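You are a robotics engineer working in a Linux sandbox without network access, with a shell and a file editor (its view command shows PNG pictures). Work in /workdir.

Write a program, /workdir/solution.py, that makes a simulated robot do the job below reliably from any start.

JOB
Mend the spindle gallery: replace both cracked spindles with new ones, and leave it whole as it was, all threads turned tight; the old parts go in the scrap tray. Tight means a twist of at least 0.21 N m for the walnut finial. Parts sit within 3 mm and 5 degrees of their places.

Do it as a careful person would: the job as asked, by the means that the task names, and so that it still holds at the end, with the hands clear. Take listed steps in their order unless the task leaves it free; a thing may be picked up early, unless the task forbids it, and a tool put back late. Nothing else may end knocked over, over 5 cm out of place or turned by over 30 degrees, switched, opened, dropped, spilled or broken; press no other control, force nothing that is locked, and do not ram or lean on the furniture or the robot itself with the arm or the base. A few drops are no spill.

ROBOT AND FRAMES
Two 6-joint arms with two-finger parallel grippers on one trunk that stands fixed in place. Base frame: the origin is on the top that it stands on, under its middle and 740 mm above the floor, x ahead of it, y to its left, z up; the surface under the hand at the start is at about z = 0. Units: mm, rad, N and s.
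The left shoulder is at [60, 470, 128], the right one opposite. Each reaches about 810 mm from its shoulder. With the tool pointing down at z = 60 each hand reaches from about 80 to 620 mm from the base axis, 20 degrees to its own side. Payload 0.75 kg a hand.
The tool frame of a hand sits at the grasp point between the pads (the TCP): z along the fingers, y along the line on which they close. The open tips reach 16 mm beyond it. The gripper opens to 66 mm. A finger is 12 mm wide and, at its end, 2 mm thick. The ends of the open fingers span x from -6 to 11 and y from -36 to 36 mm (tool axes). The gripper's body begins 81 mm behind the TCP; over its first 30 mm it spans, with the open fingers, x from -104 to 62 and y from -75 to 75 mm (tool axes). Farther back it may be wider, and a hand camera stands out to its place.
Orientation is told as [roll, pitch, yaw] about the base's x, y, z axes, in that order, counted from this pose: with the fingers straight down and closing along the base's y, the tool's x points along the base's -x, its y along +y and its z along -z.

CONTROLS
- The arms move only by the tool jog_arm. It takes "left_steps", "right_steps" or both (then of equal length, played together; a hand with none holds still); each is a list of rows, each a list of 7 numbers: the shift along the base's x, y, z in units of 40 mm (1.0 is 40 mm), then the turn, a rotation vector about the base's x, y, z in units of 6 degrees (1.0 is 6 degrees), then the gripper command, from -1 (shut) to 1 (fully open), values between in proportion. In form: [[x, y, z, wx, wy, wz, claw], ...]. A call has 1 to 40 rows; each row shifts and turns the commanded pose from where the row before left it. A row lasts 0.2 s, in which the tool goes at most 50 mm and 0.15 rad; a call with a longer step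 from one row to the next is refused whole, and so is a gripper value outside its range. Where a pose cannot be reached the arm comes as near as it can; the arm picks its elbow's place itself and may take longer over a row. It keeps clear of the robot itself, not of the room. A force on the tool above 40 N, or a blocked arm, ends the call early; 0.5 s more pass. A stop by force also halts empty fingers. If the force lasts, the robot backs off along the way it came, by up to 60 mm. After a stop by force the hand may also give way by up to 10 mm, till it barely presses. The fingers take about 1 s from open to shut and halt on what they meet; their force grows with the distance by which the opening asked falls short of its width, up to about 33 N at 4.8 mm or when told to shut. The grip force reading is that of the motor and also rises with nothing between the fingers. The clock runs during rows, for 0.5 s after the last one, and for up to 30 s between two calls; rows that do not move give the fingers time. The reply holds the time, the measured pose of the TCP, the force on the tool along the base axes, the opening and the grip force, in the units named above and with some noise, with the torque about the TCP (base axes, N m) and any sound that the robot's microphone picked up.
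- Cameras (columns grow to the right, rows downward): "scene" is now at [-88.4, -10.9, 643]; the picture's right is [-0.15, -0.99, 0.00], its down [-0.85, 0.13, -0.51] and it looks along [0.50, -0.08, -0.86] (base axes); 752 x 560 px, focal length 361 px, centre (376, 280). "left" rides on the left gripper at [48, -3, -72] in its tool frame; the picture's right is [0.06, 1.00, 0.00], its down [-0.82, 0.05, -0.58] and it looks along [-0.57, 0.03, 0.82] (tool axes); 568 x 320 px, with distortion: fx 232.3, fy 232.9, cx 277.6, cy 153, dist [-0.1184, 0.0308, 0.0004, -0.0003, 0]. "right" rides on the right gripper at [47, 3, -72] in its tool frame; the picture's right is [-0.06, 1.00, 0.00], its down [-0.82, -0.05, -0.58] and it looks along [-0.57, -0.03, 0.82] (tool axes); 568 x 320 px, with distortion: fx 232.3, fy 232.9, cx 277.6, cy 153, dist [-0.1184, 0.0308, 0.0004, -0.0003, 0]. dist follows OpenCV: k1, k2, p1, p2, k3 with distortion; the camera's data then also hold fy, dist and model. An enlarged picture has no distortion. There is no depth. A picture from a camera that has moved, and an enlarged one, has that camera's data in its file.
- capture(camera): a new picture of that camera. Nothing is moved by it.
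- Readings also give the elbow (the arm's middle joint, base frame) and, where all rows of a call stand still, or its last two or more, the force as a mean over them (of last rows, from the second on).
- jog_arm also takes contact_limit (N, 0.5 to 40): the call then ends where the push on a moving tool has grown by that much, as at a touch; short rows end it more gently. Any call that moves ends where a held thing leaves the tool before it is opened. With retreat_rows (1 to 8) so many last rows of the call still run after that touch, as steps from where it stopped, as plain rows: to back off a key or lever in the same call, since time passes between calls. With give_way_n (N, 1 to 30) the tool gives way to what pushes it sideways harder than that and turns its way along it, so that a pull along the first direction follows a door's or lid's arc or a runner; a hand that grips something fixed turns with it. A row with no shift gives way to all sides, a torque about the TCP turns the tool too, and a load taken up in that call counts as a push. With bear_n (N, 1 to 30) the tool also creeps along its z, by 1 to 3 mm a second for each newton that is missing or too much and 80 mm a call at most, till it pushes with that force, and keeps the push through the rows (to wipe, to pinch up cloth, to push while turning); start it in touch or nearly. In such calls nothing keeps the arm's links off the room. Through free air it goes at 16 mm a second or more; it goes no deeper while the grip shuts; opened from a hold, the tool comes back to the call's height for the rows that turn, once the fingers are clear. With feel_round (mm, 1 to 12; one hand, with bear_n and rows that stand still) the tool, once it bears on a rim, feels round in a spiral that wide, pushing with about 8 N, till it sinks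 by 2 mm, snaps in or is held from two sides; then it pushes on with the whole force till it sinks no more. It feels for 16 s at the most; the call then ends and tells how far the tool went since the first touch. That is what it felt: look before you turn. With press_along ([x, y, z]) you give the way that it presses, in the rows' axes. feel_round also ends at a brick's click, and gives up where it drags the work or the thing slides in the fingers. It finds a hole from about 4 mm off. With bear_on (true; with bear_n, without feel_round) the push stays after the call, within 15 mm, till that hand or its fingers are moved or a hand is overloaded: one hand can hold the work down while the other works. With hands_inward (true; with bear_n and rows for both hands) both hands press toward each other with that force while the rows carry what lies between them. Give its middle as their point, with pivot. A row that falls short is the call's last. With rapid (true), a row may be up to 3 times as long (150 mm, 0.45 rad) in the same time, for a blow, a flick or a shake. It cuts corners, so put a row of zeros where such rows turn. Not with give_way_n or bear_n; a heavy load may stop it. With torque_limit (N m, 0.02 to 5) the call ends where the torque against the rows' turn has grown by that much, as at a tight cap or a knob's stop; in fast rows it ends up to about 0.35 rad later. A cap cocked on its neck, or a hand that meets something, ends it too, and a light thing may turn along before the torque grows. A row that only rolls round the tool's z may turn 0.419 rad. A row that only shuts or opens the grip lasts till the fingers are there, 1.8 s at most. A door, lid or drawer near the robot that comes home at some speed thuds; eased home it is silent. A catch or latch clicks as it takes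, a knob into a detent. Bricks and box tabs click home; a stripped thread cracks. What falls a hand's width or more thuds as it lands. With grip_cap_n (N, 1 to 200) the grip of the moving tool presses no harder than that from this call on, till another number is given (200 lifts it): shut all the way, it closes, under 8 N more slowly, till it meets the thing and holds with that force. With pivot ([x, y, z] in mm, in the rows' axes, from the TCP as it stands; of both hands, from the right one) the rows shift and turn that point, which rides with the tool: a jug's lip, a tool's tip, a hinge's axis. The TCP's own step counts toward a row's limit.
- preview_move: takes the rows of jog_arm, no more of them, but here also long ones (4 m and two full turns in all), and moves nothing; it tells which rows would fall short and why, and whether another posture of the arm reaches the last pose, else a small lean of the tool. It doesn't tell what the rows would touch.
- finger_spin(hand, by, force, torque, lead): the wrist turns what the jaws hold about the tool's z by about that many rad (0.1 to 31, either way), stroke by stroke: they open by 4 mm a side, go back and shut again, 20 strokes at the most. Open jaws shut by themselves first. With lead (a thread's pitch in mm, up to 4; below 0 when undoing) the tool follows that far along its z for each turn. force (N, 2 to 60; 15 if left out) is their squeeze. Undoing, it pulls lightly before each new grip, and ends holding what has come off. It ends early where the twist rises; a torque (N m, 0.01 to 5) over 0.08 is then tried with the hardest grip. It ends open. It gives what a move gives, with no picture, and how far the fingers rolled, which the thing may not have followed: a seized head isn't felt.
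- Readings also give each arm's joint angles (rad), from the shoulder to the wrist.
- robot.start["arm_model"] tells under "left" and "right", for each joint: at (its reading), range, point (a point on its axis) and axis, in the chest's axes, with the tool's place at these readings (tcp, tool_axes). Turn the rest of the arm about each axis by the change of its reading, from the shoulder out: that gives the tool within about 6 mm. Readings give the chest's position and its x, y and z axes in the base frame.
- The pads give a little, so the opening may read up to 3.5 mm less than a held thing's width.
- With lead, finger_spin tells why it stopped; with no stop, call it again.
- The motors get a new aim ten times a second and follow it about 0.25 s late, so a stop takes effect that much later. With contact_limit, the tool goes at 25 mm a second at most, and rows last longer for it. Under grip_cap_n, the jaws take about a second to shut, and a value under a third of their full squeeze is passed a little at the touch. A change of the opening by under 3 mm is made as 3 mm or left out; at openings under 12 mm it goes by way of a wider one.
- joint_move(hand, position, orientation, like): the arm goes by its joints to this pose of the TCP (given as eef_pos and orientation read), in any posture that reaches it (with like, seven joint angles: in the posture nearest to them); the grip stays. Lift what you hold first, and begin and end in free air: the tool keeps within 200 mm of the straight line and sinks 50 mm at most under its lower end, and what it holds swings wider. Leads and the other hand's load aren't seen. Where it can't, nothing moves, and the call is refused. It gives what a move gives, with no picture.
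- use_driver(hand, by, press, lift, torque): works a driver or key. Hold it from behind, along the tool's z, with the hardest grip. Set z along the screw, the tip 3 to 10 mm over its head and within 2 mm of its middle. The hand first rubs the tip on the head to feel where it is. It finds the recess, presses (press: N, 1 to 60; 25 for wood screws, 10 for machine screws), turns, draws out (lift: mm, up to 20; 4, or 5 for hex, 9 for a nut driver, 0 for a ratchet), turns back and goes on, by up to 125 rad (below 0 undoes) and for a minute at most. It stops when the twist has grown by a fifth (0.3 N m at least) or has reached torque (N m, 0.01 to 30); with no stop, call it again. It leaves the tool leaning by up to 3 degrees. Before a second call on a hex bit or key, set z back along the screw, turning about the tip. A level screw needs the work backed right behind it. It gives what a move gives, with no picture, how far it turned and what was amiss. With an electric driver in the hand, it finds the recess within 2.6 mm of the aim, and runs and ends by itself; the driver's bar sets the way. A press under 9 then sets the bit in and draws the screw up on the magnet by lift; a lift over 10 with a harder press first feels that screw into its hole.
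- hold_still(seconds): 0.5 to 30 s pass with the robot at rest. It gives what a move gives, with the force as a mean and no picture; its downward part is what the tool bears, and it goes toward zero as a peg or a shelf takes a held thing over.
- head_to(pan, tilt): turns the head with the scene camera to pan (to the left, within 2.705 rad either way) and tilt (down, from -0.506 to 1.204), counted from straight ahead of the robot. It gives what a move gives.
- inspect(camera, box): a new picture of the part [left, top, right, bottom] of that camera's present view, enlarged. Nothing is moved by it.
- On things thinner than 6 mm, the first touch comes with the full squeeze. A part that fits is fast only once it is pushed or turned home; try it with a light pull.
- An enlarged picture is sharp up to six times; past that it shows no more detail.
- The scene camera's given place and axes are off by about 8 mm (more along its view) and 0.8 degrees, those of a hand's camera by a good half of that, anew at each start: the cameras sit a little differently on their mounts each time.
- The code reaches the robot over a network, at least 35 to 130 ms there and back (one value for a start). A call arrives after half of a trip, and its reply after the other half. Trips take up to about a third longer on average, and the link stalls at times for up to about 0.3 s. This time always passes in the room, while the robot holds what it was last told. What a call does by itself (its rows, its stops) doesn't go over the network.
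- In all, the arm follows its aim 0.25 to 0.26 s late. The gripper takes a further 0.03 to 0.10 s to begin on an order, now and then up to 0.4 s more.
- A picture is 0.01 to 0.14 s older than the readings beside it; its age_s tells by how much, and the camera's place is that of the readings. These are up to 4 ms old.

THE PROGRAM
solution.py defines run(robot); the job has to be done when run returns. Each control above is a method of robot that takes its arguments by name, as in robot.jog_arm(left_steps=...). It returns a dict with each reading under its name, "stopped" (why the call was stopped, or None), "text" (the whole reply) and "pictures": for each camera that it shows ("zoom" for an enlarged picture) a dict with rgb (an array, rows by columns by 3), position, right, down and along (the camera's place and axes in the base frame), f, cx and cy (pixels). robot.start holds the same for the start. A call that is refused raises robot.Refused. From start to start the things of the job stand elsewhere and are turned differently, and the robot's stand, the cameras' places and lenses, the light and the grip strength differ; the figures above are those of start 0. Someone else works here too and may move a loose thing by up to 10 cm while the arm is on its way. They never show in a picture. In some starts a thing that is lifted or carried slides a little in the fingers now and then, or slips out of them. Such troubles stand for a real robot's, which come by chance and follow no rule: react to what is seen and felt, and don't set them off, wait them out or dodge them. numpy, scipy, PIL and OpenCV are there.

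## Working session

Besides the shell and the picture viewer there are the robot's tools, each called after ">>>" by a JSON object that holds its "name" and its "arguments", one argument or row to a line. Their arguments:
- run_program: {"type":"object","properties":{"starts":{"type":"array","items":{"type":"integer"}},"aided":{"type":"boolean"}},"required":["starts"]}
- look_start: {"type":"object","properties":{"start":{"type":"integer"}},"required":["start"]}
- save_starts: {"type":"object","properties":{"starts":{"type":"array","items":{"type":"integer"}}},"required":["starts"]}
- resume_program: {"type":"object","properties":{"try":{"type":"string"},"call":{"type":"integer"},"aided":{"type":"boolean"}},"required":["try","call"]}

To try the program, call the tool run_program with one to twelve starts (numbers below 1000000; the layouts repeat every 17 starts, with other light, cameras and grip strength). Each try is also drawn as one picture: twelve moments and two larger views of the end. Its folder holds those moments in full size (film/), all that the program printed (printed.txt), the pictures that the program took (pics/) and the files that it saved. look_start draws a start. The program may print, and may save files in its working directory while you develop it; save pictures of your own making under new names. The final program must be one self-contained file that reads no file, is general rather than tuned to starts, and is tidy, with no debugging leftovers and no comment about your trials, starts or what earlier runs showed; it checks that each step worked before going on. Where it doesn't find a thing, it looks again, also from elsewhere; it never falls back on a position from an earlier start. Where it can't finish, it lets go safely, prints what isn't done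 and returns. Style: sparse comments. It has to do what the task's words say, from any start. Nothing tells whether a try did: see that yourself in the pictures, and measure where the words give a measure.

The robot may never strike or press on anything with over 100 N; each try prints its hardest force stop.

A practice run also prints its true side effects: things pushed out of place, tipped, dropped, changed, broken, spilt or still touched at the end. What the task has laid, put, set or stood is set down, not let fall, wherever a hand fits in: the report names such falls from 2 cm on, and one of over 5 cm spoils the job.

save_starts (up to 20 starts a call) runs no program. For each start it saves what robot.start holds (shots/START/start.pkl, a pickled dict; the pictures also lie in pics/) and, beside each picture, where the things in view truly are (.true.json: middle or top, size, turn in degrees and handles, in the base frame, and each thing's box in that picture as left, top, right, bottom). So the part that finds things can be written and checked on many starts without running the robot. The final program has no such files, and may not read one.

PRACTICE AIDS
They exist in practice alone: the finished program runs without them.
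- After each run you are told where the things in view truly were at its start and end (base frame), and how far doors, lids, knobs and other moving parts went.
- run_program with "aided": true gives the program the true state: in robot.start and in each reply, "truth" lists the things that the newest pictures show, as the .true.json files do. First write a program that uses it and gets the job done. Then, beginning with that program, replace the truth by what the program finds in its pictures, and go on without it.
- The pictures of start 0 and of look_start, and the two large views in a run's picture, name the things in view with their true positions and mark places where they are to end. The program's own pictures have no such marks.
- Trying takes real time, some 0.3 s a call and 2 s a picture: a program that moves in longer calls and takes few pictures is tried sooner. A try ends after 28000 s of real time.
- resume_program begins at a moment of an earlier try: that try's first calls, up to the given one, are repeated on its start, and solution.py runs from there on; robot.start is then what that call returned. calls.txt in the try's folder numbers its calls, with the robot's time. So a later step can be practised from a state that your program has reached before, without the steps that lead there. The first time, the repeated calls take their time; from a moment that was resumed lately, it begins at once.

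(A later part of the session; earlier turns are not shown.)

View /workdir/runs/095_start7011/film.png

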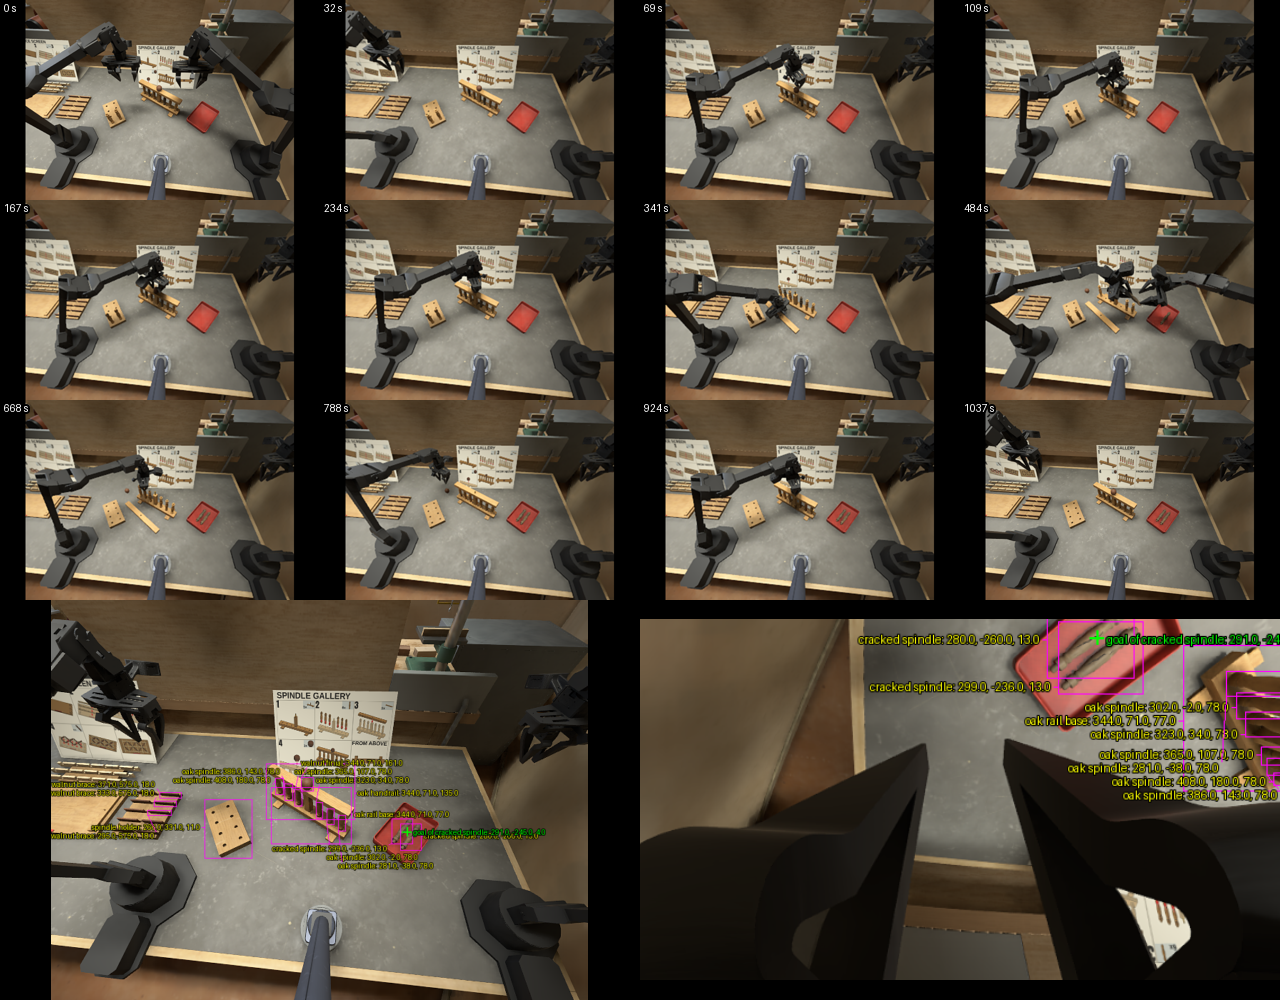

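```bash
cd /workdir && wc -l src/*.py && cat src/f_job.py
```

```text
    78 src/a2_parts.py
   250 src/a_geom.py
   429 src/b_vision.py
   290 src/c_arm.py
   196 src/d2_seek.py
   232 src/d_find.py
   199 src/e_hand.py
   700 src/f_job.py
  2374 total


# ---------------------------------------------------------------- the job

FINIAL_GRIP, RAIL_GRIP, COLLAR_GRIP = 25.0, 19.0, 104.0
LEANS = [a * DEG for a in (0, 10, 20, 30, -10)]
ROLL_LIMIT = 2.85
PITCH, SURELY_ON, THREAD_LENGTH = 1.25, 6.9, 7.5
TIGHT = 0.37  # N m as the motors read it, friction included
MOST_STEPS, MOST_TROUBLES = 90, 8


class Repair(Handler):
    def __init__(self, robot):
        super().__init__(robot)
        self.cracked, self.spares, self.stud_arm = [], [], self.left
        self.home = np.eye(4)
        self.in_doubt, self.calibrated, self.tight, self.done = True, False, False, False
        for arm in self.arms:
            self.find_fingers(arm, robot.start["pictures"][arm.side])

    # ------------------------------------------------------------ what is where

    def back_off(self, arm):
        """Take the hand up and out of the way, with what it still holds."""
        for part in self.held(arm):
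            if arm.width < 3:
                part.attach(None)
                self.belief.fix(part)
                arm.load = 0.0
                say("LOST", part.name, part.at, arm.hand.at)  #D
        if not self.held(arm) and arm.claw == -1:
            arm.press(1)
            arm.grip(arm.width + 20)
        if not self.held(arm) and self.clearance(arm, arm.q) < 20:
            arm.move(arm.hand.T @ pose(-UP * 45), step=5.0, learn=False)
        if arm.hand.at[2] < 250:
            self.lift(arm, 270 - arm.hand.at[2])

    def take_stock(self):
        """Clear the hands away and see afresh where everything is."""
        arms = sorted(self.arms, key=lambda a: len(self.held(a)))
        for arm in arms:
            self.back_off(arm)
        self.park(*arms)
        self.overview()
        before = self.base.T
        for thing in [self.base, self.holder, self.tray, self.leaflet] + [p for p in self.parts if p.parent is None]:
            found = self.locate(thing)
            if not found and thing in self.cracked:  # the gallery can be mended without it
                self.parts.remove(thing)
            elif not found and thing is not self.leaflet:
                raise Trouble(f"the {thing.name} is nowhere to be seen")
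            if thing is self.base and np.linalg.norm(thing.at - before[:3, 3]) > 25:
                self.home = thing.T @ inv(before) @ self.home
        for part in self.strays:
            self.settle_stray(part)
        for arm in self.arms:
            for part in self.held(arm):
                self.check_hold(arm, part, 5, 12)
        self.in_doubt = False

    def settle_stray(self, part):
        """A part that has come to rest in its right place needs no picking up."""
        at = apply(inv(self.base.world), part.at) - UP * RAIL_TOP
        inside = apply(inv(self.tray.world), apply(part.world, surface(part)))
        if part is self.finial and np.linalg.norm(at - UP * 6) < 6:
            part.attach(self.base, self.base.world @ pose(UP * (RAIL_TOP + at[2])))
            self.belief.reset(part, spread(0, 0, 0, 1.5))
            self.forget(part)
        elif part in self.cracked and (np.abs(inside.mean(0)) < [60, 90, 30]).all() and inside[:, 2].max() < 45:
            part.attach(self.tray)
            self.belief.reset(part, flat(3, 2))
            self.forget(part)

    def gallery_box(self):
        return apply(self.base.world, grid((-160, 160), (-50, 50), (0, 180)))

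    def survey(self):
        """Measure the gallery, and find the two new spindles in their holder."""
        self.fit([self.view(around=self.gallery_box())], self.group(self.base))
        spares = [Node("spindle", pose((x, y, HOLDER_TOP - TENON)), SPINDLE, self.holder) for x, y in HOLDER_SLOTS]
        for view in self.views_of(apply(self.holder.world, grid((-100, 100), (-50, 50), (0, 130)))):
            self.fit([view], [self.holder])
            shares = {}
            for spare in spares:
                outline = Outline(view, [spare])
                offset, clear = outline.search(view.project(outline.placed(outline.P)), 2.0)
                shares[spare] = ((np.abs(offset) < 2.0) & (clear > 0.25)).sum() / max(40, len(offset))
            print("   spares", np.array(list(shares.values())))  #D
            best = sorted(spares, key=shares.get)[-2:]
            if shares[best[0]] > 0.55:
                break
        else:
            raise Trouble("there are no two new spindles to be seen")
        self.spares, self.parts = best, self.parts + best
        self.fit([view], self.group(self.holder))
        self.stud_arm = max(self.arms, key=lambda a: self.upright_reach(a, self.base.at))

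    def calibrate(self):
        """Measure the joint errors of each free arm afresh, on the whole gallery."""
        self.calibrated = True
        for arm in (self.other(self.stud_arm), self.stud_arm):
            if not self.held(arm) and self.hover(self.gallery_box(), 250, arms=[arm]):
                saved = self.belief.save()
                arm.hand.nudge(-arm.error)
                self.belief.reset(arm.hand, JOINT_DOUBT)
                if not self.look(arm, self.base):
                    self.belief.restore(saved)

    def find_cracked(self):
        """The two spindles that are greyer than the others."""
        for view in self.views_of(self.gallery_box()):
            self.fit([view], self.group(self.base))
            warmth = {}
            for spindle in self.spindles.values():
                P = apply(spindle.world, grid((-3, 0, 3), (-3, 0, 3), np.arange(30, 112, 6.0)))
                uv = view.project(P)
                seen = view.sees(uv) & ~hidden(P, view.camera.at, [t for t in self.group(self.base) if t is not spindle])
                if seen.sum() > 10:
                    r, _, b = view.read(view.smooth, uv[seen]).T + 4
                    warmth[spindle] = np.median(np.log(r / b))
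            print("   warmth", np.array(list(warmth.values())))  #D
            order = sorted(warmth, key=warmth.get)
            if len(order) > 3 and np.argmax(np.diff([warmth[s] for s in order])) == 1:
                self.cracked = order[:2]
                for spindle in self.cracked:
                    spindle.colour = "weathered"
                return
        raise Trouble("the cracked spindles cannot be told from the sound ones")

    def check_result(self):
        self.belief.loosen(self.base, flat(2, 2))
        for view in self.views_of(self.gallery_box()):
            fit = self.fit([view], self.group(self.base))
            if fit and all(fit.agrees(part) for part in self.group(self.base)):
                self.done = not self.astray()
                return self.park(*self.arms)
        raise Trouble("the gallery does not look whole")

    # ------------------------------------------------------------ the gallery

    def upright_reach(self, arm, p):
        """By how many mm the arm can work upright over the place p."""
        out = (p - arm.shoulder)[..., :2]
        reach = np.linalg.norm(out, axis=-1)
        inward = np.arccos(out[..., 0] / reach) - arm.error[0]
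        return np.minimum(np.minimum(532 - reach, reach - 230), (INWARD_LIMIT - 0.015 - inward) * reach)

    def spare_reach(self, arm, shift=0.0):
        """By how many mm the work on a gallery shifted that way is within reach, with this arm at the stud."""
        slots = [x for x in SLOTS if self.spindles[x] in self.cracked and not self.swapped()]
        return np.min([self.upright_reach(arm, self.base.at + shift)] +
                      [self.upright_reach(self.left, self.slot(x) + shift) + 110 for x in slots], axis=0)

    def carry_gallery(self, arm, shift, swing=0.0):
        """Take the whole gallery by its finial, or else its stud, and set it down a little further on."""
        base = self.base
        top, size = (UP * (RAIL_TOP + FINIAL_GRIP), 33) if self.finial.parent is base else (UP * (STUD_TOP + 8), 8)

        def grasp(yaw, lean):
            return grasp_at(base.at + top, yaw, lean, 8 * np.sin(lean))

        options = ((yaw, lean * DEG) for lean in (0, 8, 16, 24, 32) for yaw in turns(arm.azimuth(base.at))
                   if arm.spare(shifted(grasp(yaw + swing, lean * DEG), shift + UP * 25)) > 8)
        option = self.choose(arm, options, grasp, size + 22, [self.finial, base], 25, 1.5)
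        self.reach_for(arm, base, lambda: grasp(*option), size + 22)
        self.shut_on(arm, base, size)
        start = arm.hand.T
        end = shifted(about(base.at, UP * swing) @ start, shift)
        try:
            arm.load = WEIGHT[base.name]
            arm.move(shifted(start, UP * 10), step=2.0, learn=False)
            arm.move(shifted(end, UP * 10), step=4.0, learn=False)
            arm.move(end, step=1.5, learn=False)
        finally:
            arm.load = 0.0
            moved = arm.hand.T @ inv(start) @ shifted(base.T, top)
            base.T = pose(moved[:3, 3] * [1, 1, 0], yaw=yaw_of(moved))
            self.belief.loosen(base, flat(4, 3))
        arm.move(shifted(end, -UP * 2), step=1.5, learn=False)
        arm.grip(size + 25)
        self.lift(arm, 45)
        self.find(arm, base)
        print("   carried", shift, base.at, yaw_of(base.T) / DEG)  #D

    def free_shifts(self, shifts, swing=0.0):
        """Those of these shifts that take the gallery past everything else."""
        room = room_map([t for t in self.placed if t is not self.base], 3)
        outline = np.vstack([grid(np.linspace(-150, 150, 16), (-22, 22), [0.0]), grid((-126, -98, 98, 126), (-48, 48), [0.0])])
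        gaps = [on_map(room, apply(self.base.world @ pose(yaw=k * swing), outline) + k * shifts[:, None]).min(1)
                for k in (0, 0.25, 0.5, 0.75, 1)]
        return shifts[np.min(gaps, axis=0) >= np.minimum(20, gaps[0] - 2)]

    def bring_within_reach(self):
        shifts = self.free_shifts(grid(np.arange(-160, 161, 5.0), np.arange(-160, 161, 5.0), [0.0]))
        arms = self.arms if self.finial.parent is self.base else [self.stud_arm]
        ways = [(shift, arm) for arm in arms for shift in shifts[self.spare_reach(arm, shifts) > 25]]
        if not ways:
            raise Trouble("the gallery cannot be brought within reach")
        shift, self.stud_arm = min(ways, key=lambda way: np.linalg.norm(way[0]))
        if shift.any():
            self.carry_gallery(self.stud_arm, shift)

    def way_home(self):
        return self.home[:3, 3] - self.base.at, wrap(yaw_of(self.home) - yaw_of(self.base.T))

    def astray(self):
        shift, swing = self.way_home()
        return np.linalg.norm(shift) > 30 or abs(swing) > 15 * DEG

    def put_back(self):
        shift, swing = self.way_home()
        shifts = self.free_shifts(shift * np.linspace(0.85, 0.25, 7)[:, None], swing)
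        if not len(shifts):
            raise Trouble("the gallery's way back is not free")
        self.carry_gallery(self.stud_arm, shifts[0], swing)

    # ------------------------------------------------------------ the finial

    def finial_grasp(self, arm, twist, offset=0.0):
        T = tool_pose(self.finial.at + UP * FINIAL_GRIP, arm.azimuth(self.finial.at))
        q = arm.solve(T)
        if q is None:
            raise OutOfReach("the finial is out of reach")
        return T @ pose(yaw=twist - arm.spin * q[5]) @ pose([-offset, 0, 0])

    def finial_height(self):
        return apply(inv(self.base.world), self.finial.at)[2] - RAIL_TOP

    def regrip(self, arm, twist, offset=0.0):
        """Take the finial on its stud afresh, with the wrist at this angle."""
        if np.linalg.norm(arm.hand.at - self.finial.at - UP * FINIAL_GRIP) > 12:
            self.reach_for(arm, self.finial, lambda: self.finial_grasp(arm, 0.0, offset), 55)
        elif arm.claw == -1:
            arm.press(1)  # under a pull, opening fingers can catch below the bulge
            arm.grip(52)
        if abs(twist - arm.twist) > 0.05:
            arm.roll(twist - arm.twist, 0.4)
        self.belief.loosen(self.finial, spread(0, 0, 0, 0.1))
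        self.belief.loosen(self.base, flat(1.0, 1.0))
        self.settle(arm, self.finial, lambda: self.finial_grasp(arm, twist, offset), 0.8)
        self.shut_on(arm, self.finial, 33)

    def stroke(self, arm, angle, step, torque, force=3.5):
        """Turn the finial on its stud, bearing down so that the gallery stays put."""
        arm.press(force)
        before = arm.twist
        angle = np.clip(angle, -37 * step, 37 * step)  # one call, as each call takes the twist it starts with for zero
        stopped = arm.roll(angle, step, torque_limit=torque)
        self.finial.T = shifted(self.finial.T, UP * PITCH * (before - arm.twist) / (2 * np.pi))
        print("   stroke %.2f" % self.finial_height(), self.base.at, "%.1f" % (yaw_of(self.base.T) / DEG), arm.torque, "%.2f" % arm.twist)  #D
        return stopped

    def leave_on_stud(self, arm):
        """From now on the held finial counts as caught on the first turn of the thread."""
        height = np.clip(self.finial_height(), THREAD_LENGTH - PITCH, THREAD_LENGTH)
        self.disown(arm, self.finial, self.base, pose(UP * (RAIL_TOP + height)))
        self.belief.loosen(self.finial, spread(0, 0, 0, 0.4))

    def comes_off(self, arm):
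        """Pull on the held finial, and see whether it leaves the gallery behind; else set both down again."""
        base = self.base
        arm.press(0)
        start, saved = arm.hand.T, self.belief.save()
        self.lift(arm, 14)
        views = [self.view(arm), self.view(around=self.gallery_box())]
        seen = self.best_fit(base, views, [base.T, shifted(base.T, UP * 9)], spread(2, 1, 3, 3))
        say("   pull", seen, "%.1f" % (arm.hand.at[2] - start[2, 3]), base.at, "%.1f" % (tilt_of(base.T) / DEG))  #D
        truth(self.robot, "base", "finial")  #D
        stays = seen and base.at[2] < 3.5
        self.belief.restore(saved)
        if not stays:
            arm.move(shifted(start, -UP * 4), step=2.0, learn=False)
            self.leave_on_stud(arm)
        return stays

    def unscrew(self):
        arm = self.stud_arm
        self.regrip(arm, 0.0, PAD_MIDDLE)
        self.stroke(arm, -1.0, 0.05, 0.6, 5)
        for _ in range(16):
            self.regrip(arm, ROLL_LIMIT)
            height = self.finial_height()
            last = height > SURELY_ON - 0.3
            angle = ROLL_LIMIT + arm.twist
            self.stroke(arm, -(angle if last else min(angle, (SURELY_ON - height) / PITCH * 2 * np.pi)), 0.3, 0.2)
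            if last:
                arm.press(0)
                self.belief.loosen(self.finial, spread(0, 0, 0, 0.5))
                self.belief.loosen(self.base, flat(1.0, 1.0))
                self.find(arm, self.base)
                self.own(arm, self.finial)
                if self.comes_off(arm):
                    return self.lift(arm, 15)
        raise Trouble("the finial does not come off")

< truncated lines 307-429 >
...elf.above(arm, over(30, 60 * np.sign(apply(inv(self.base.world), arm.shoulder)[1])), 20))
        self.belief.loosen(rail, in_fingers(rail, 2, 1.5, 0.3))
        self.find(arm, self.base)
        if not self.well_held(rail):
            return
        arm.move(self.above(arm, over(30), 12), over(33))
        for top in (STUD_TOP - RAIL_SEAT, TENON):
            self.lower_in(arm, rail, UP * RAIL_SEAT, over, top, watch, 6)
        self.push_home(arm, rail, pose(UP * RAIL_SEAT, yaw=end), over, watch)
        truth(self.robot, "base", "handrail")  #D

    def push_home(self, arm, part, seat, over, watch):
        """Bring a part that has entered its seat all the way down, see that it is, and let go."""
        for force in (4, 8, 14):
            arm.move(over(-2), step=1.5, learn=False)
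            arm.press(force)
            self.belief.loosen(part, in_fingers(part, 0.7, 0.7))
            watch()
            off = inv(self.base.world @ seat) @ part.world
            print("   home", part.name, off[:3, 3], tilt_of(off) / DEG)  #D
            if off[2, 3] < 2.2 and tilt_of(off) < (1.2 if part is self.rail else 4) * DEG:
                self.let_go(arm, part, OPENING[part.name], self.base, seat)
                return self.lift(arm, 45)
        self.misfits += 1
        raise Trouble(f"the {part.name} does not go all the way down")

    # ------------------------------------------------------------ the spindles

    def slot(self, x):
        return apply(self.base.world, [x, 0, BASE_TOP - TENON])

    def empty_slots(self):
        filled = [p.T[0, 3] for p in self.parts if p.name == "spindle" and p.parent is self.base]
        return [x for x in SLOTS if x not in filled]

    def aslant_first(self, options):
        """Options that begin with a yaw; those go first from which the camera sees past the neighbouring spindles."""
        return sorted(options, key=lambda o: abs(wrap(o[0] - yaw_of(self.base.T), np.pi)) < 28 * DEG)

    def collar_grasp(self, foot, part, leans=LEANS):
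        """The yaw and lean with which the left hand holds a spindle that stands there."""
        p = foot + UP * COLLAR_GRIP
        options = self.aslant_first([(yaw, lean) for lean in leans for yaw in turns(self.left.azimuth(p), 10)])
        return self.choose(self.left, options, lambda *o: grasp_at(p, *o), 36, [part], 30, 8)

    def pull(self, part, leans=LEANS):
        yaw, lean = self.collar_grasp(part.at, part, leans)
        self.take(self.left, part, grasp_at(UP * COLLAR_GRIP, yaw - yaw_of(part.world), lean), 18)

    def take_spare(self):
        """Take a new spindle with a lean that also suits the slot it is meant for."""
        part, leans = next(s for s in self.spares if s.parent is self.holder), list(LEANS)
        while True:
            _, lean = self.collar_grasp(self.slot(self.empty_slots()[0]), part, leans)
            with contextlib.suppress(OutOfReach):
                self.collar_grasp(part.at, part, [lean])
                break
            leans.remove(lean)
        self.pull(part, [lean])

    def scrap(self, part):
        arm, tray = self.right, self.tray

        def lying(across, end, height):
            T = tray.world @ pose([across, 0, 13.5 + height], yaw=end) @ LYING @ pose(-middle(part))
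            return min((T @ pose(yaw=a) @ inv(part.T) for a in turns(0, 2)), key=lean_of)

        def free(*option):
            P = apply(lying(*option) @ part.T, surface(part))
            return all(thing.distance(P).min() > 1 for thing in self.group(tray))

        ends = sorted((-np.pi / 2, np.pi / 2), key=lambda a: abs(wrap(tool_yaw(lying(0, a, 0)) - arm.azimuth(tray.at))))
        places = itertools.product((0, 10, 20), (0, 0.4, -0.4), (-17, 17, -28, 28, 0), ends)
        options = ((x, end + swing, height) for height, swing, x, end in places if free(x, end + swing, height))
        self.park(self.left)
        across, end, height = self.choose(arm, options, lying, 27, [part], 25, 3)
        self.travel(arm, lying(across, end, height + 80))
        self.belief.loosen(part, in_fingers(part, 2, 3))
        self.find(arm, tray)
        arm.home(lying(across, end, height + 16), 1.5)
        self.find(arm, tray)
        arm.move(lying(across, end, height + 2), step=2.0, learn=False)
        print("   down", apply(inv(tray.world), apply(part.world, middle(part))))  #D
        self.let_go(arm, part, 27, tray, inv(tray.world) @ part.world)
        self.belief.loosen(part, spread(8, 0, 5, 1.5))
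        self.lift(arm, 60)
        if not self.look(arm, part):
            part.attach(None)
            raise Trouble("the spindle is not to be seen in the tray")

    def insert(self, part):
        arm, x = self.left, self.empty_slots()[0]
        self.park(self.right)
        yaw, = self.choose(arm, self.aslant_first([(y,) for y in turns(arm.azimuth(self.slot(x)), 5)]),
                           lambda y: upright_at(part.T, self.slot(x), y), 36, [part], 30, 8)

        def over(height):
            return upright_at(part.T, self.slot(x) + UP * height, yaw)

        def watch():
            around = apply(part.world, grid((-45, 45), (-45, 45), (0, 20)))
            self.find(arm, self.base, around, [self.view(around=np.vstack([around, around + UP * 70]))])

        self.travel(arm, self.above(arm, over(TENON), 130))
        self.belief.loosen(part, in_fingers(part, 3, 3))
        self.find(arm, self.base, more=[self.view(around=self.surroundings(part))])
        arm.move(self.above(arm, over(TENON), 115), self.above(arm, over(TENON), 35))
        watch()
        arm.move(over(TENON + 15), over(TENON + 5))
        seat = pose([x, 0, BASE_TOP - TENON])
        self.lower_in(arm, part, seat[:3, 3], over, TENON, watch, 6)
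        self.push_home(arm, part, seat, over, watch)

    # ------------------------------------------------------------ parts that lie or are held the wrong way

    def grasps(self, arm, part):
        """Ways for an arm to hold a part: a rank (0 suits its next use), the tool's pose in its frame, its width."""
        mine = arm is self.stud_arm
        if part is self.finial:
            return [(3 * (not mine) + abs(lean) / 30,
                     tool_pose(middle(part), yaw, lean * DEG) @ pose(-UP * (6 if lean else FINIAL_GRIP - middle(part)[2])), 33)
                    for lean in (0, 10, -10, 20, -20, 32, -32, 52, -52, 70, -70, 90) for yaw in turns()]
        if part is self.rail:
            faces = zip((0, 4, 8, 4) if mine else (8, 0, 4, 0), range(4), (32, 18, 32, 18))
            return [(rank + abs(abs(x) - (0 if mine else 60)) / 60 + abs(lean) / 30 + 0.3 * second * mine,
                     rolled(part, k * np.pi / 2) @ grasp_at((x, 0, 9), end, lean * DEG, 11), size)
                    for rank, k, size in faces for x in (0, 60, -60, 105, -105)
                    for second, end in enumerate(self.rail_ends(arm)) for lean in (0, 18, -18, 34)]
        ranks = {54: 2, 101.5: 1} if arm is self.left else {54: 0, 101.5: 1}
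        kinds = [(rank + abs(slant) / 20, height, (90 + slant) * DEG * side, 7.5) for height, rank in ranks.items()
                 for slant in (0, 18, -18, 33, -33) for side in ((1, -1) if height > 54 else (1,))]
        if arm is self.left:
            kinds.append((0, COLLAR_GRIP, self.collar_grasp(self.slot(self.empty_slots()[0]), part)[1], 0))
        return [(rank, rolled(part, end) @ grasp_at(UP * height, yaw, lean, short), 18)
                for rank, height, lean, short in kinds for end in (0, np.pi) for yaw in turns()]

    def pick_up(self, part):
        ways, tips = {arm: [] for arm in self.arms}, np.vstack(hand_parts(OPENING[part.name])[:2])
        for arm in self.arms:
            for rank, G, size in self.grasps(arm, part):
                T = part.world @ G
                sunk = max(0.0, 1 - apply(T, tips)[:, 2].min())
                if lean_of(T) < 42 * DEG and abs(T[2, 1]) < 0.3 and sunk < 4:
                    cost = rank + 0.5 * lean_of(T) + 3 * abs(T[2, 1]) + 0.05 * abs(wrap(tool_yaw(T) - arm.azimuth(part.at)))
                    ways[arm].append((cost, G @ pose(-UP * sunk / np.cos(lean_of(T))), size))
            ways[arm].sort(key=lambda way: way[0])
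        for arm in sorted((arm for arm in self.arms if ways[arm]), key=lambda arm: ways[arm][0][0]):
            try:
                _, G, size = self.choose(arm, ways[arm], lambda _, G, size: part.world @ G, OPENING[part.name], [part], 25, 6)
            except OutOfReach:
                continue
            say("   pick", arm.side, part.name, G[:3, 3], G[:3, 2], "lean %.0f" % (lean_of(part.world @ G) / DEG))  #D
            return self.take(arm, part, G, size)
        self.make_room(part)

    def make_room(self, part):
        """Move the gallery away from a part that neither hand can get at."""
        at, base = apply(part.world, middle(part)), self.base
        shifts = self.free_shifts(np.array([size * heading(a) for size in (0, 30, 45, 60) for a in turns()]))
        shifts = shifts[self.upright_reach(self.stud_arm, base.at + shifts) > -30]
        gaps = base.distance(at - shifts)
        P = apply(part.world, surface(part))
        rides = P[:, 2].min() > 4 and base.distance(P).min() < 25
        if rides or not base.distance(at[None])[0] + 10 < gaps.max(initial=0) < 190:
            raise Trouble(f"neither hand can get at the {part.name}")
        say("   make room", shifts[gaps.argmax()], base.distance(at[None]), gaps.max())  #D
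        self.carry_gallery(self.stud_arm, shifts[gaps.argmax()])
        self.in_doubt = True

    def pass_on(self, arm, part):
        self.hand_over(arm, part, self.grasps(self.other(arm), part))

    # ------------------------------------------------------------ the order of work

    def swapped(self):
        gone = [s.parent is self.tray or s not in self.parts for s in self.cracked]
        return bool(gone) and all(gone) and not self.empty_slots()

    def well_held(self, part):
        """Whether the finial or the handrail sits straight enough in the fingers to go on the stud."""
        tool, (lean, offset) = inv(part.T), (6, 4) if part is self.finial else (12, 20)
        print("   held", part.name, "%.1f" % (lean_of(tool) / DEG), tool[:3, 3])  #D
        return lean_of(tool) < lean * DEG and np.hypot(*tool[:2, 3]) < offset

    def step_with(self, arm, part):
        """What is to be done with a part in this hand."""
        if self.badly_held is part:
            return self.pass_on, arm, part
        from_above, fits = lean_of(inv(part.T)) < 50 * DEG, self.misfits < 2
        due = fits and self.swapped() and arm is self.stud_arm and self.spare_reach(arm) > 0 and self.well_held(part)
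        if part is self.finial:
            return (self.start_thread if due and self.rail.parent is self.base else self.set_finial_aside), arm
        if part is self.rail and arm is self.stud_arm and from_above:
            return (self.seat_rail, arm) if due else (self.put_aside, arm, part, arm)
        if part in self.spares and arm is self.left and from_above and fits:
            return self.insert, part
        if part in self.cracked and arm is self.right:
            return self.scrap, part
        return self.pass_on, arm, part

    def next_step(self):
        """What is to be done next, as a method and its arguments."""
        base, rail, finial = self.base, self.rail, self.finial
        if self.in_doubt or not self.spares:
            return (self.take_stock if self.in_doubt else self.survey),
        if not self.calibrated:
            return self.calibrate,
        for arm in self.arms:
            for part in self.held(arm):
                return self.step_with(arm, part)
        if self.strays:
            return self.pick_up, self.strays[0]
        if self.tight:
            return (self.put_back if self.astray() else self.check_result),
        if self.spare_reach(self.stud_arm) < (13 if finial.parent is base and not self.cracked else 0):
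            return self.bring_within_reach,
        if not self.swapped():
            if finial.parent is base:
                return self.unscrew,
            if rail.parent is base:
                return self.take_rail,
            if not self.cracked:
                return self.find_cracked,
            old = [s for s in self.cracked if s.parent is base]
            return (self.pull, old[0]) if old else (self.take_spare,)
        if rail.parent is not base:
            return self.take_rail,
        return (self.screw_down,) if finial.parent is base else (self.pick_up, finial)

    def undone(self):
        old = sum(s.parent is not self.tray for s in self.cracked) if self.cracked else 2
        points = {f"{old} cracked spindle(s) not in the scrap tray": old,
                  "new spindles not in the gallery": not self.spares or any(s.parent is not self.base for s in self.spares),
                  "handrail not on the gallery": self.rail.parent is not self.base,
                  "finial not screwed tight": not self.tight,
                  "gallery not seen whole and in its place": not self.done}
        return [point for point, is_open in points.items() if is_open]

    def give_up(self):
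        """Put down what the hands hold, and take them away."""
        for arm in self.arms:
                self.back_off(arm)
                for part in self.held(arm):
                    self.put_aside(arm, part, arm)
                for part in self.held(arm):
                    arm.touch_down(arm.hand.at[2])
                    self.let_go(arm, part, OPEN_WIDTH, None, part.world)
                self.back_off(arm)
                self.park(arm)
        print("Not done:", "; ".join(self.undone()))

    def work(self):
        """Go step by step; after any trouble, see afresh how things stand and go on from there."""
        troubles = []
        for _ in range(MOST_STEPS):
            self.chosen = []
            try:
                step, *arguments = self.next_step()
                print("STEP", step.__name__, self.robot.n)  #D
                checkpoint(self, "%03d_%s" % (self.robot.n, step.__name__))  #D
                step(*arguments)
            except Exception as trouble:
                print("Trouble:", trouble)
                say("TROUBLE", self.robot.n, step.__name__, repr(trouble))  #D
                print(traceback.format_exc())  #D
                self.in_doubt, self.shunned = True, self.shunned + self.chosen
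                self.calibrated &= str(trouble) not in troubles
                troubles.append(str(trouble))
                if isinstance(trouble, OutOfReach):
                    self.badly_held = next((part for arm in self.arms for part in self.held(arm)), None)
            if self.done or len(troubles) > MOST_TROUBLES:
                break
        if self.undone():
            say("GIVING UP", self.undone())  #D
            self.give_up()


def run(robot):
    Repair(robot).work()
```

```bash
cd /workdir && cat /tmp/chk.sh; cat dev/hooks.py; cat dev/all.py; cat dev/mk.py; ls runs | tail -60 | tr '\n' ' '; df -h /workdir | tail -1
```

```text
#!/bin/bash
cd /workdir
for d in runs/$1_start*; do echo "$(basename $d) $(grep -h "   pull\|   turned\|located\|LOST\|carried\|TROUBLE" $d/log.txt | tr -s ' ' | cut -c1-60 | tr '\n' '|') tw $(grep -c "   twist" $d/log.txt) att $(grep -h '   lower' $d/log.txt | awk '{print $4}' | sort -n | tail -1)"; done


# ---- development hooks
import pickle, time
np.set_printoptions(precision=2, suppress=True, linewidth=220)
import builtins, os, traceback
QUIET=[os.getcwd().find('/workdir/dev')<0]
def say(*a): builtins.print(*a); print(*a) if QUIET[0] else None
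def print(*a):
    if QUIET[0]:
        with open('log.txt','a') as f: builtins.print(*a,file=f)
    else: builtins.print(*a)
_N=[0]; _T0=time.process_time()
def _draw(view,things,blockers):
    im=view.rgb.copy(); im[view.blind]=im[view.blind]*0.7+np.array([0,0,60]); sc=1.5 if im.shape[1]<700 else 1.14
    im=cv2.resize(im,None,fx=sc,fy=sc,interpolation=cv2.INTER_CUBIC)
    o=Outline(view,things,blockers,5); uv=view.project(o.placed(o.P)); r,c=o.search(uv,1.0)
    for p,a,b in zip(uv,r,c):
        cv2.circle(im,tuple((((p+.5)*sc-.5)*16).round().astype(int)),12,(0,255,0) if abs(a)<1.2 and b>.25 else (255,0,255),-1,cv2.LINE_AA,4)
    return im
_init=Fit.__init__
def _fit(self,belief,views,things,blockers=()):
    _init(self,belief,views,things,blockers); _N[0]+=1
    names=sorted({t.name for t in things})
    print('  fit',_N[0],[v.camera.name[:5]+'z'*bool(not v.dist.any() and abs(v.c[0]-375.5)>.01) for v in views],' '.join('%s %d/%.2f'%(n[:7],*self.support(*[t for t in things if t.name==n])) for n in names),'z %.1f'%self.surprise)
    for k,v in enumerate(views):
        im=_draw(v,things,blockers); cv2.putText(im,'%d'%_N[0],(5,22),0,.8,(255,255,0),2); cv2.imwrite('fit%03d_%d.jpg'%(_N[0],k),im[...,::-1])
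Fit.__init__=_fit
def _short(r,side):
    return '%s F%s M%s w%.1f g%.0f t%.0f'%(np.array(r[side+'_eef_pos']),np.array(r[side+'_force']),np.array(r[side+'_torque']),r[side+'_width'],r[side+'_finger_force'],r['t'])
class Spy:
    def __init__(self,robot): self._r=robot; self.start=robot.start; self.Refused=robot.Refused; self.n=0; self.truth=robot.start.get('truth')
    def __getattr__(self,name):
        f=getattr(self._r,name)
        def g(**k):
            r=f(**k); self.n+=1
            if r.get('truth'): self.truth=r['truth']
            opts={a:b for a,b in k.items() if not a.endswith('steps')}
            if name not in('capture','inspect') and ((opts and name!='joint_move') or r['stopped'] or 'out of reach' in r['text'] or 'sound' in r['text'] or 'heard' in r['text']):
                side=k.get('hand') or ('left' if 'left_steps' in k else 'right')
                print(' #%d'%self.n,name,opts,_short(r,side),'|',r['stopped'],'|',[l for l in r['text'].split('\n') if not l.startswith(('stop','left_','right_','t:','chest','head pan','left joints','right joints'))])
            return r
        return g
def truth(robot,*names):
    for t in robot.truth or []:
        if 'centre' in t and any(n in t['name'] for n in names): print('    TRUE',t['name'],t['centre'],t['yaw'],t['tilt'])
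def show(n):
    T=n.world; print('    est ',n.name,T[:3,3],'yaw %.1f tilt %.1f'%(yaw_of(T)/DEG,tilt_of(T)/DEG))
import io
class _P(pickle.Pickler):
    def persistent_id(self,o):
        if isinstance(o,Spy): return ('robot',)
        if isinstance(o,type) and globals().get(o.__name__) is o and o.__module__==Spy.__module__: return ('class',o.__name__)
def _vget(v): return dict(pic=dict(rgb=cv2.imencode('.jpg',v.rgb,[cv2.IMWRITE_JPEG_QUALITY,97,cv2.IMWRITE_JPEG_SAMPLING_FACTOR,cv2.IMWRITE_JPEG_SAMPLING_FACTOR_444])[1],f=v.f[0],fy=v.f[1],cx=v.c[0]+.5,cy=v.c[1]+.5,dist=v.dist),camera=v.camera,blind=np.packbits(v.blind))
def _vset(v,d):
    if 'pic' not in d: return vars(v).update(d)
    v.__init__(dict(d['pic'],rgb=cv2.imdecode(d['pic']['rgb'],1)),d['camera']); v.blind=np.unpackbits(d['blind'])[:v.blind.size].reshape(v.blind.shape)>0
View.__getstate__=_vget; View.__setstate__=_vset
def checkpoint(b,name):
    with open('ck_%s.pkl'%name,'wb') as f: _P(f).dump((b,b.robot.n,_N[0]))
    import resource; print('CHECKPOINT',name,'call',b.robot.n,'rss',resource.getrusage(0).ru_maxrss//1024,'cpu %.0f'%time.process_time())
def resume(robot,path):
    class U(pickle.Unpickler):
        def persistent_load(self,p): return robot if p[0]=='robot' else globals()[p[1]]
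    b,robot.n,_N[0]=U(open('/workdir/runs/'+path,'rb')).load(); return b
VERBOSE=[False]
_play=Arm.play
def play(self,path,*a,**k):
    r=_play(self,path,*a,**k)
    if VERBOSE[0]:
        print('      play n%d dq'%len(path),((self.q-path[-1])*1e3).round(1),'dx',(self.forward(self.q)[:3,3]-self.forward(path[-1])[:3,3]).round(1),'bias',(self.bias*1e3).round(1),'fr',self.friction.round(2))
    return r
Arm.play=play
def staged(b,*stages):
    try:
        for s in stages: s(b)
    except Exception as e:
        checkpoint(b,'crash'); print(traceback.format_exc()); say('FAILED',b.robot.n,repr(e),[l.split()[-1] for l in traceback.format_exc().split('\n') if ', in ' in l][1:])

Hole.facing=1
_resume=resume
def resume(robot,path):
    b=_resume(robot,path)
    if not hasattr(b,'strays'):
        b.strays=[]; b.cracked=getattr(b,"cracked",0) or []; b.home=shifted(b.base.T,-getattr(b,'carried',0)); b.in_doubt=b.done=False; b.tight=getattr(b,'tight',False)
        b.rail.shapes=list(RAIL); b.stud_arm=max(b.arms,key=lambda a:b.upright_reach(a,b.base.at))
        for x,s in list(b.spindles.items()):
            if s in b.spares: b.spindles[x]=b.cracked[[k for k in b.spindles if b.spindles[k] in b.spares+b.cracked].index(x)]
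    return b
_resume2=resume
def resume(robot,path):
    b=_resume2(robot,path); b.stand.shapes=list(STAND)
    if not hasattr(b,'first'): b.first=b.plain; b.news=None
    return b
Node.colour='oak'
_resume3=resume
def resume(robot,path):
    b=_resume3(robot,path); b.finial.colour,b.tray.colour,b.leaflet.colour='walnut','red','pale'
    for s in b.cracked: s.colour='weathered'
    return b
_resume4=resume
def resume(robot,path):
    b=_resume4(robot,path)
    if not hasattr(b,'chosen'): b.chosen,b.shunned=[],[]
    return b
Bench.badly_held=None
_measure=Finder.measure
def measure(self,arm,thing,views):
    if QUIET[0]:
        keep={k:getattr(self,k) for k in('first','plain','news','bare','whole')}; wh=[a.whole for a in self.arms]
        for k in keep: setattr(self,k,None)
        for a in self.arms: a.whole=None
        with open('look_%03d.pkl'%(_N[0]+1),'wb') as f: _P(f).dump((self,arm,thing,views))
        vars(self).update(keep)
        for a,w in zip(self.arms,wh): a.whole=w
    return _measure(self,arm,thing,views)
Finder.measure=measure
Bench.misfit=None
Repair.calibrated=True
Bench.misfits=0
FORCE_PULL=False

_say=say
def say(*a):
    if a[0] in('TROUBLE','GIVING UP','FAILED','LOST'): builtins.print(' '.join(str(x) for x in a)[:110])
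    print(*a)
def run(robot):
    robot=Spy(robot); b=Repair(robot)
    staged(b,Repair.work)
import sys
sys.path.insert(0,'/workdir/dev')
from lib import source
src=source()
if len(sys.argv)==1: src=''.join(l for l in src.splitlines(True) if not l.rstrip().endswith('#D'))
open('/workdir/solution.py','w').write(src+''.join(open(f).read() for f in sys.argv[1:]))
083_start6015 084_start6015 085_start6015 086_start6015 087_start6011 088_start6011 089_start6011 090_start6018 090_start6019 090_start6020 090_start6021 090_start6022 090_start6023 090_start6024 090_start6025 090_start6026 091_start6027 091_start6028 091_start6029 091_start6030 091_start6031 091_start6032 091_start6033 091_start6034 091_start6035 092_start6036 092_start6037 092_start6038 092_start6039 092_start6040 092_start6041 092_start6042 092_start6043 092_start6047 093_start6044 093_start6045 093_start6046 093_start6048 093_start6049 093_start6050 093_start6051 093_start6052 093_start6053 094_start7001 094_start7002 094_start7003 094_start7004 094_start7005 094_start7006 094_start7007 094_start7008 094_start7009 095_start7010 095_start7011 095_start7012 095_start7013 095_start7014 095_start7015 095_start7016 095_start7017 /dev/vda        252G   32G   50G  39% /
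```

```bash
cd /workdir && head -c 6000 runs/095_start7011/calls.txt | cut -c1-170; echo; tail -30 runs/095_start7011/calls.txt | cut -c1-170; ls runs/095_start7011/pics | grep scene | grep png | tr '\n' ' '
```

```text
1 5.1 s jog_arm
2 5.9 s joint_move
3 10.5 s jog_arm
4 11.3 s joint_move
5 11.3 s capture
6 18.9 s inspect
7 19.7 s inspect
8 25.0 s jog_arm
9 26.0 s jog_arm
10 26.0 s capture
11 31.6 s jog_arm
12 36.1 s jog_arm
13 37.1 s jog_arm
14 37.1 s capture
15 39.1 s jog_arm
16 42.3 s jog_arm
17 42.4 s capture
18 45.9 s jog_arm
19 45.9 s capture
20 49.8 s jog_arm
21 49.8 s capture
22 51.5 s jog_arm
23 54.1 s jog_arm
24 56.8 s jog_arm
25 60.4 s jog_arm
26 62.7 s jog_arm
27 64.3 s jog_arm
28 69.0 s jog_arm
29 69.1 s capture
30 70.5 s jog_arm
31 73.1 s jog_arm
32 73.2 s capture
33 76.4 s jog_arm
34 76.5 s capture
35 80.3 s jog_arm
36 80.4 s capture
37 82.7 s jog_arm
38 82.7 s capture
39 84.4 s jog_arm
40 86.2 s jog_arm
41 91.1 s jog_arm
42 92.8 s jog_arm
43 94.4 s jog_arm
44 97.3 s jog_arm
45 97.4 s capture
46 99.9 s jog_arm
47 101.6 s jog_arm
48 103.4 s jog_arm
49 105.1 s jog_arm
50 107.1 s jog_arm
51 109.0 s jog_arm
52 109.0 s capture
53 111.2 s jog_arm
54 112.5 s jog_arm
55 114.2 s jog_arm
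56 119.2 s jog_arm
57 121.0 s jog_arm
58 122.7 s jog_arm
59 126.7 s jog_arm
60 126.7 s capture
61 129.2 s jog_arm
62 130.6 s jog_arm
63 132.3 s jog_arm
64 137.1 s jog_arm
65 138.8 s jog_arm
66 140.4 s jog_arm
67 144.3 s jog_arm
68 144.3 s capture
69 146.8 s jog_arm
70 148.6 s jog_arm
71 149.9 s jog_arm
72 151.7 s jog_arm
73 156.6 s jog_arm
74 158.4 s jog_arm
75 160.1 s jog_arm
76 164.1 s jog_arm
77 164.1 s capture
78 166.6 s jog_arm
79 168.0 s jog_arm
80 169.7 s jog_arm
81 174.7 s jog_arm
82 176.4 s jog_arm
83 178.0 s jog_arm
84 181.9 s jog_arm
85 181.9 s capture
86 184.5 s jog_arm
87 184.6 s capture
88 186.3 s jog_arm
89 188.1 s jog_arm
90 192.8 s jog_arm
91 194.6 s jog_arm
92 196.6 s jog_arm
93 200.5 s jog_arm
94 200.5 s capture
95 203.0 s jog_arm
96 203.0 s capture
97 204.8 s jog_arm
98 206.5 s jog_arm
99 211.2 s jog_arm
100 213.2 s jog_arm
101 214.5 s jog_arm
102 218.5 s jog_arm
103 218.5 s capture
104 221.0 s jog_arm
105 222.7 s jog_arm
106 224.1 s jog_arm
107 225.8 s jog_arm
108 230.5 s jog_arm
109 232.3 s jog_arm
110 232.3 s capture
111 234.4 s jog_arm
112 237.0 s jog_arm
113 237.0 s capture
114 237.1 s inspect
115 242.9 s jog_arm
116 255.9 s jog_arm
117 256.6 s joint_move
118 256.7 s capture
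119 259.5 s jog_arm
120 261.6 s jog_arm
121 263.8 s jog_arm
122 265.9 s jog_arm
123 268.1 s jog_arm
124 270.2 s jog_arm
125 272.4 s jog_arm
126 274.5 s jog_arm
127 276.7 s jog_arm
128 278.4 s jog_arm
129 279.8 s jog_arm
130 284.5 s jog_arm
131 284.6 s capture
132 285.8 s jog_arm
133 294.7 s jog_arm
134 294.7 s capture
135 298.1 s jog_arm
136 298.2 s capture
137 302.1 s jog_arm
138 302.1 s capture
139 303.8 s jog_arm
140 308.4 s jog_arm
141 324.0 s jog_arm
142 325.5 s jog_arm
143 325.6 s capture
144 328.4 s jog_arm
145 330.4 s jog_arm
146 332.5 s jog_arm
147 334.7 s jog_arm
148 336.8 s jog_arm
149 339.0 s jog_arm
150 341.1 s jog_arm
151 343.2 s jog_arm
152 345.0 s jog_arm
153 347.2 s jog_arm
154 352.0 s jog_arm
155 352.0 s capture
156 358.8 s jog_arm
157 358.8 s inspect
158 360.9 s jog_arm
159 365.1 s jog_arm
160 365.2 s capture
161 368.8 s jog_arm
162 368.8 s capture
163 372.7 s jog_arm
164 372.7 s capture
165 374.8 s jog_arm
166 376.5 s jog_arm
167 378.2 s jog_arm
168 379.6 s jog_arm
169 386.2 s jog_arm
170 391.9 s jog_arm
171 391.9 s inspect
172 392.0 s capture
173 394.3 s jog_arm
174 399.5 s jog_arm
175 399.6 s capture
176 402.9 s jog_arm
177 402.9 s capture
178 406.0 s jog_arm
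179 406.1 s capture
180 407.8 s jog_arm
181 409.4 s jog_arm
182 412.7 s jog_arm
183 417.4 s jog_arm
184 423.5 s jog_arm
185 423.5 s capture
186 427.8 s jog_arm
187 427.8 s capture
188 431.0 s jog_arm
189 432.7 s jog_arm
190 433.9 s jog_arm
191 438.0 s jog_arm
192 438.1 s capture
193 443.2 s jog_arm
194 444.0 s joint_move
195 445.1 s jog_arm
196 449.8 s jog_arm
197 449.9 s capture
198 453.2 s jog_arm
199 453.3 s capture
200 457.1 s jog_arm
201 457.1 s capture
202 459.2 s jog_arm
203 460.5 s jog_arm
204 467.1 s jog_arm
205 472.6 s jog_arm
206 472.7 s inspect
207 472.8 s capture
208 475.4 s jog_arm
209 480.6 s jog_arm
210 480.6 s capture
211 483.7 s jog_arm
212 483.7 s capture
213 487.1 s jog_arm
214 487.1 s capture
215 489.3 s jog_arm
216 491.2 s jog_arm
217 492.6 s jog_arm
218 495.9 s jog_arm
219 500.8 s jog_arm
220 507.3 s jog_arm
221 507.4 s capture
222 511.8 s jog_arm
223 512.0 s capture
224 515.2 s jog_arm
225 516.9 s jog_arm
226 518.0 s jog_arm
227 522.2 s jog_arm
228 522.3 s capture
229 527.5 s jog_arm
230 528.6 s jog_arm
231 532.9 s jog_arm
232 532.9 s capture
233 536.3 s jog_arm
234 536.3 s capture
235 540.1 s jog_arm
236 540.1 s capture
237 541.5 s jog_arm
238 548.1 s jog_arm
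239 553.4 s jog_arm
240 554.1 s joint_move
241 554.2 s inspect
242 554.2 s capture
243 559.3 s jog_arm
244 559.3 s inspect
245 559.4 s capture
246 559.4 s inspect
247 563.1 s jog_arm
248 564.8 s jog_arm
249 566.5 s jog_arm
250 568.3 s jog_arm
251 570.0 s jog_arm
252 571.8 s jog_arm
253 573.5 s jog_arm
254 573.5 s inspect
255 573.6 s capture
256 573.7 s inspect
257 576.7 s jog_arm
258 578.4 s jog_arm
259 580.2 s jog_arm
260 580.2 s inspect
261 580.3 s capture
262 580.3 s inspect
263 584.5 s jog_arm
264 584.6 s inspect
265 584.6 s capture
266 584.7 s inspect
267 588.2 s jog_arm
268 589.9 s jog_arm
269 590.0 s inspect
270 590.0 s capture
271 590.1 s inspect
272 593.1 s jog_arm
273 594.8 s jog_arm
274 599.6 s jog_arm
275 600.6 s jog_arm
276 606.4 s jog_arm
277 606.4 s capture
278 609.5 s jog_arm
279 611.5 s jog_arm
280 611.5 s capture
281 615.3 s jog_arm
282 615.3 s capture
283 617.2 s jog_arm
284 618.6 s jog_arm
285 625.1 s jog_arm
286 629.7 s jog_arm
287 629.7 s inspect
288 629.8 s capture
289 634.7 s jog_arm
290 634.7 s inspect
291 634.8 s capture
292 634.9 s inspect
293 638.9 s jog_arm
294 640.8 s jog_arm
295 642.6 s jog_arm
296 644.3 s jog_arm
297 646.0 s jog_arm
298 647.9 s jog_arm
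299 649.6 s jog_arm
300 649.7 s inspect
301 649.7 s capture
302 649.8 s inspect
303 654.3 s jog_arm
304 654.3 s inspect
305 654.4 s capture
306 654.5 s inspect
307 657.5 s jog_arm
3

478 994.2 s jog_arm
479 995.9 s jog_arm
480 997.3 s jog_arm
481 998.8 s jog_arm
482 998.9 s capture
483 1001.2 s jog_arm
484 1003.1 s jog_arm
485 1005.2 s jog_arm
486 1005.2 s capture
487 1006.8 s jog_arm
488 1008.5 s jog_arm
489 1009.7 s jog_arm
490 1010.8 s jog_arm
491 1012.0 s jog_arm
492 1013.1 s jog_arm
493 1014.2 s jog_arm
494 1015.4 s jog_arm
495 1016.5 s jog_arm
496 1017.7 s jog_arm
497 1018.8 s jog_arm
498 1019.9 s jog_arm
499 1021.1 s jog_arm
500 1022.2 s jog_arm
501 1023.4 s jog_arm
502 1024.7 s jog_arm
503 1026.4 s jog_arm
504 1031.2 s jog_arm
505 1036.6 s jog_arm
506 1037.3 s joint_move
507 1037.3 s inspect
000_scene.png 007_scene.png 
```

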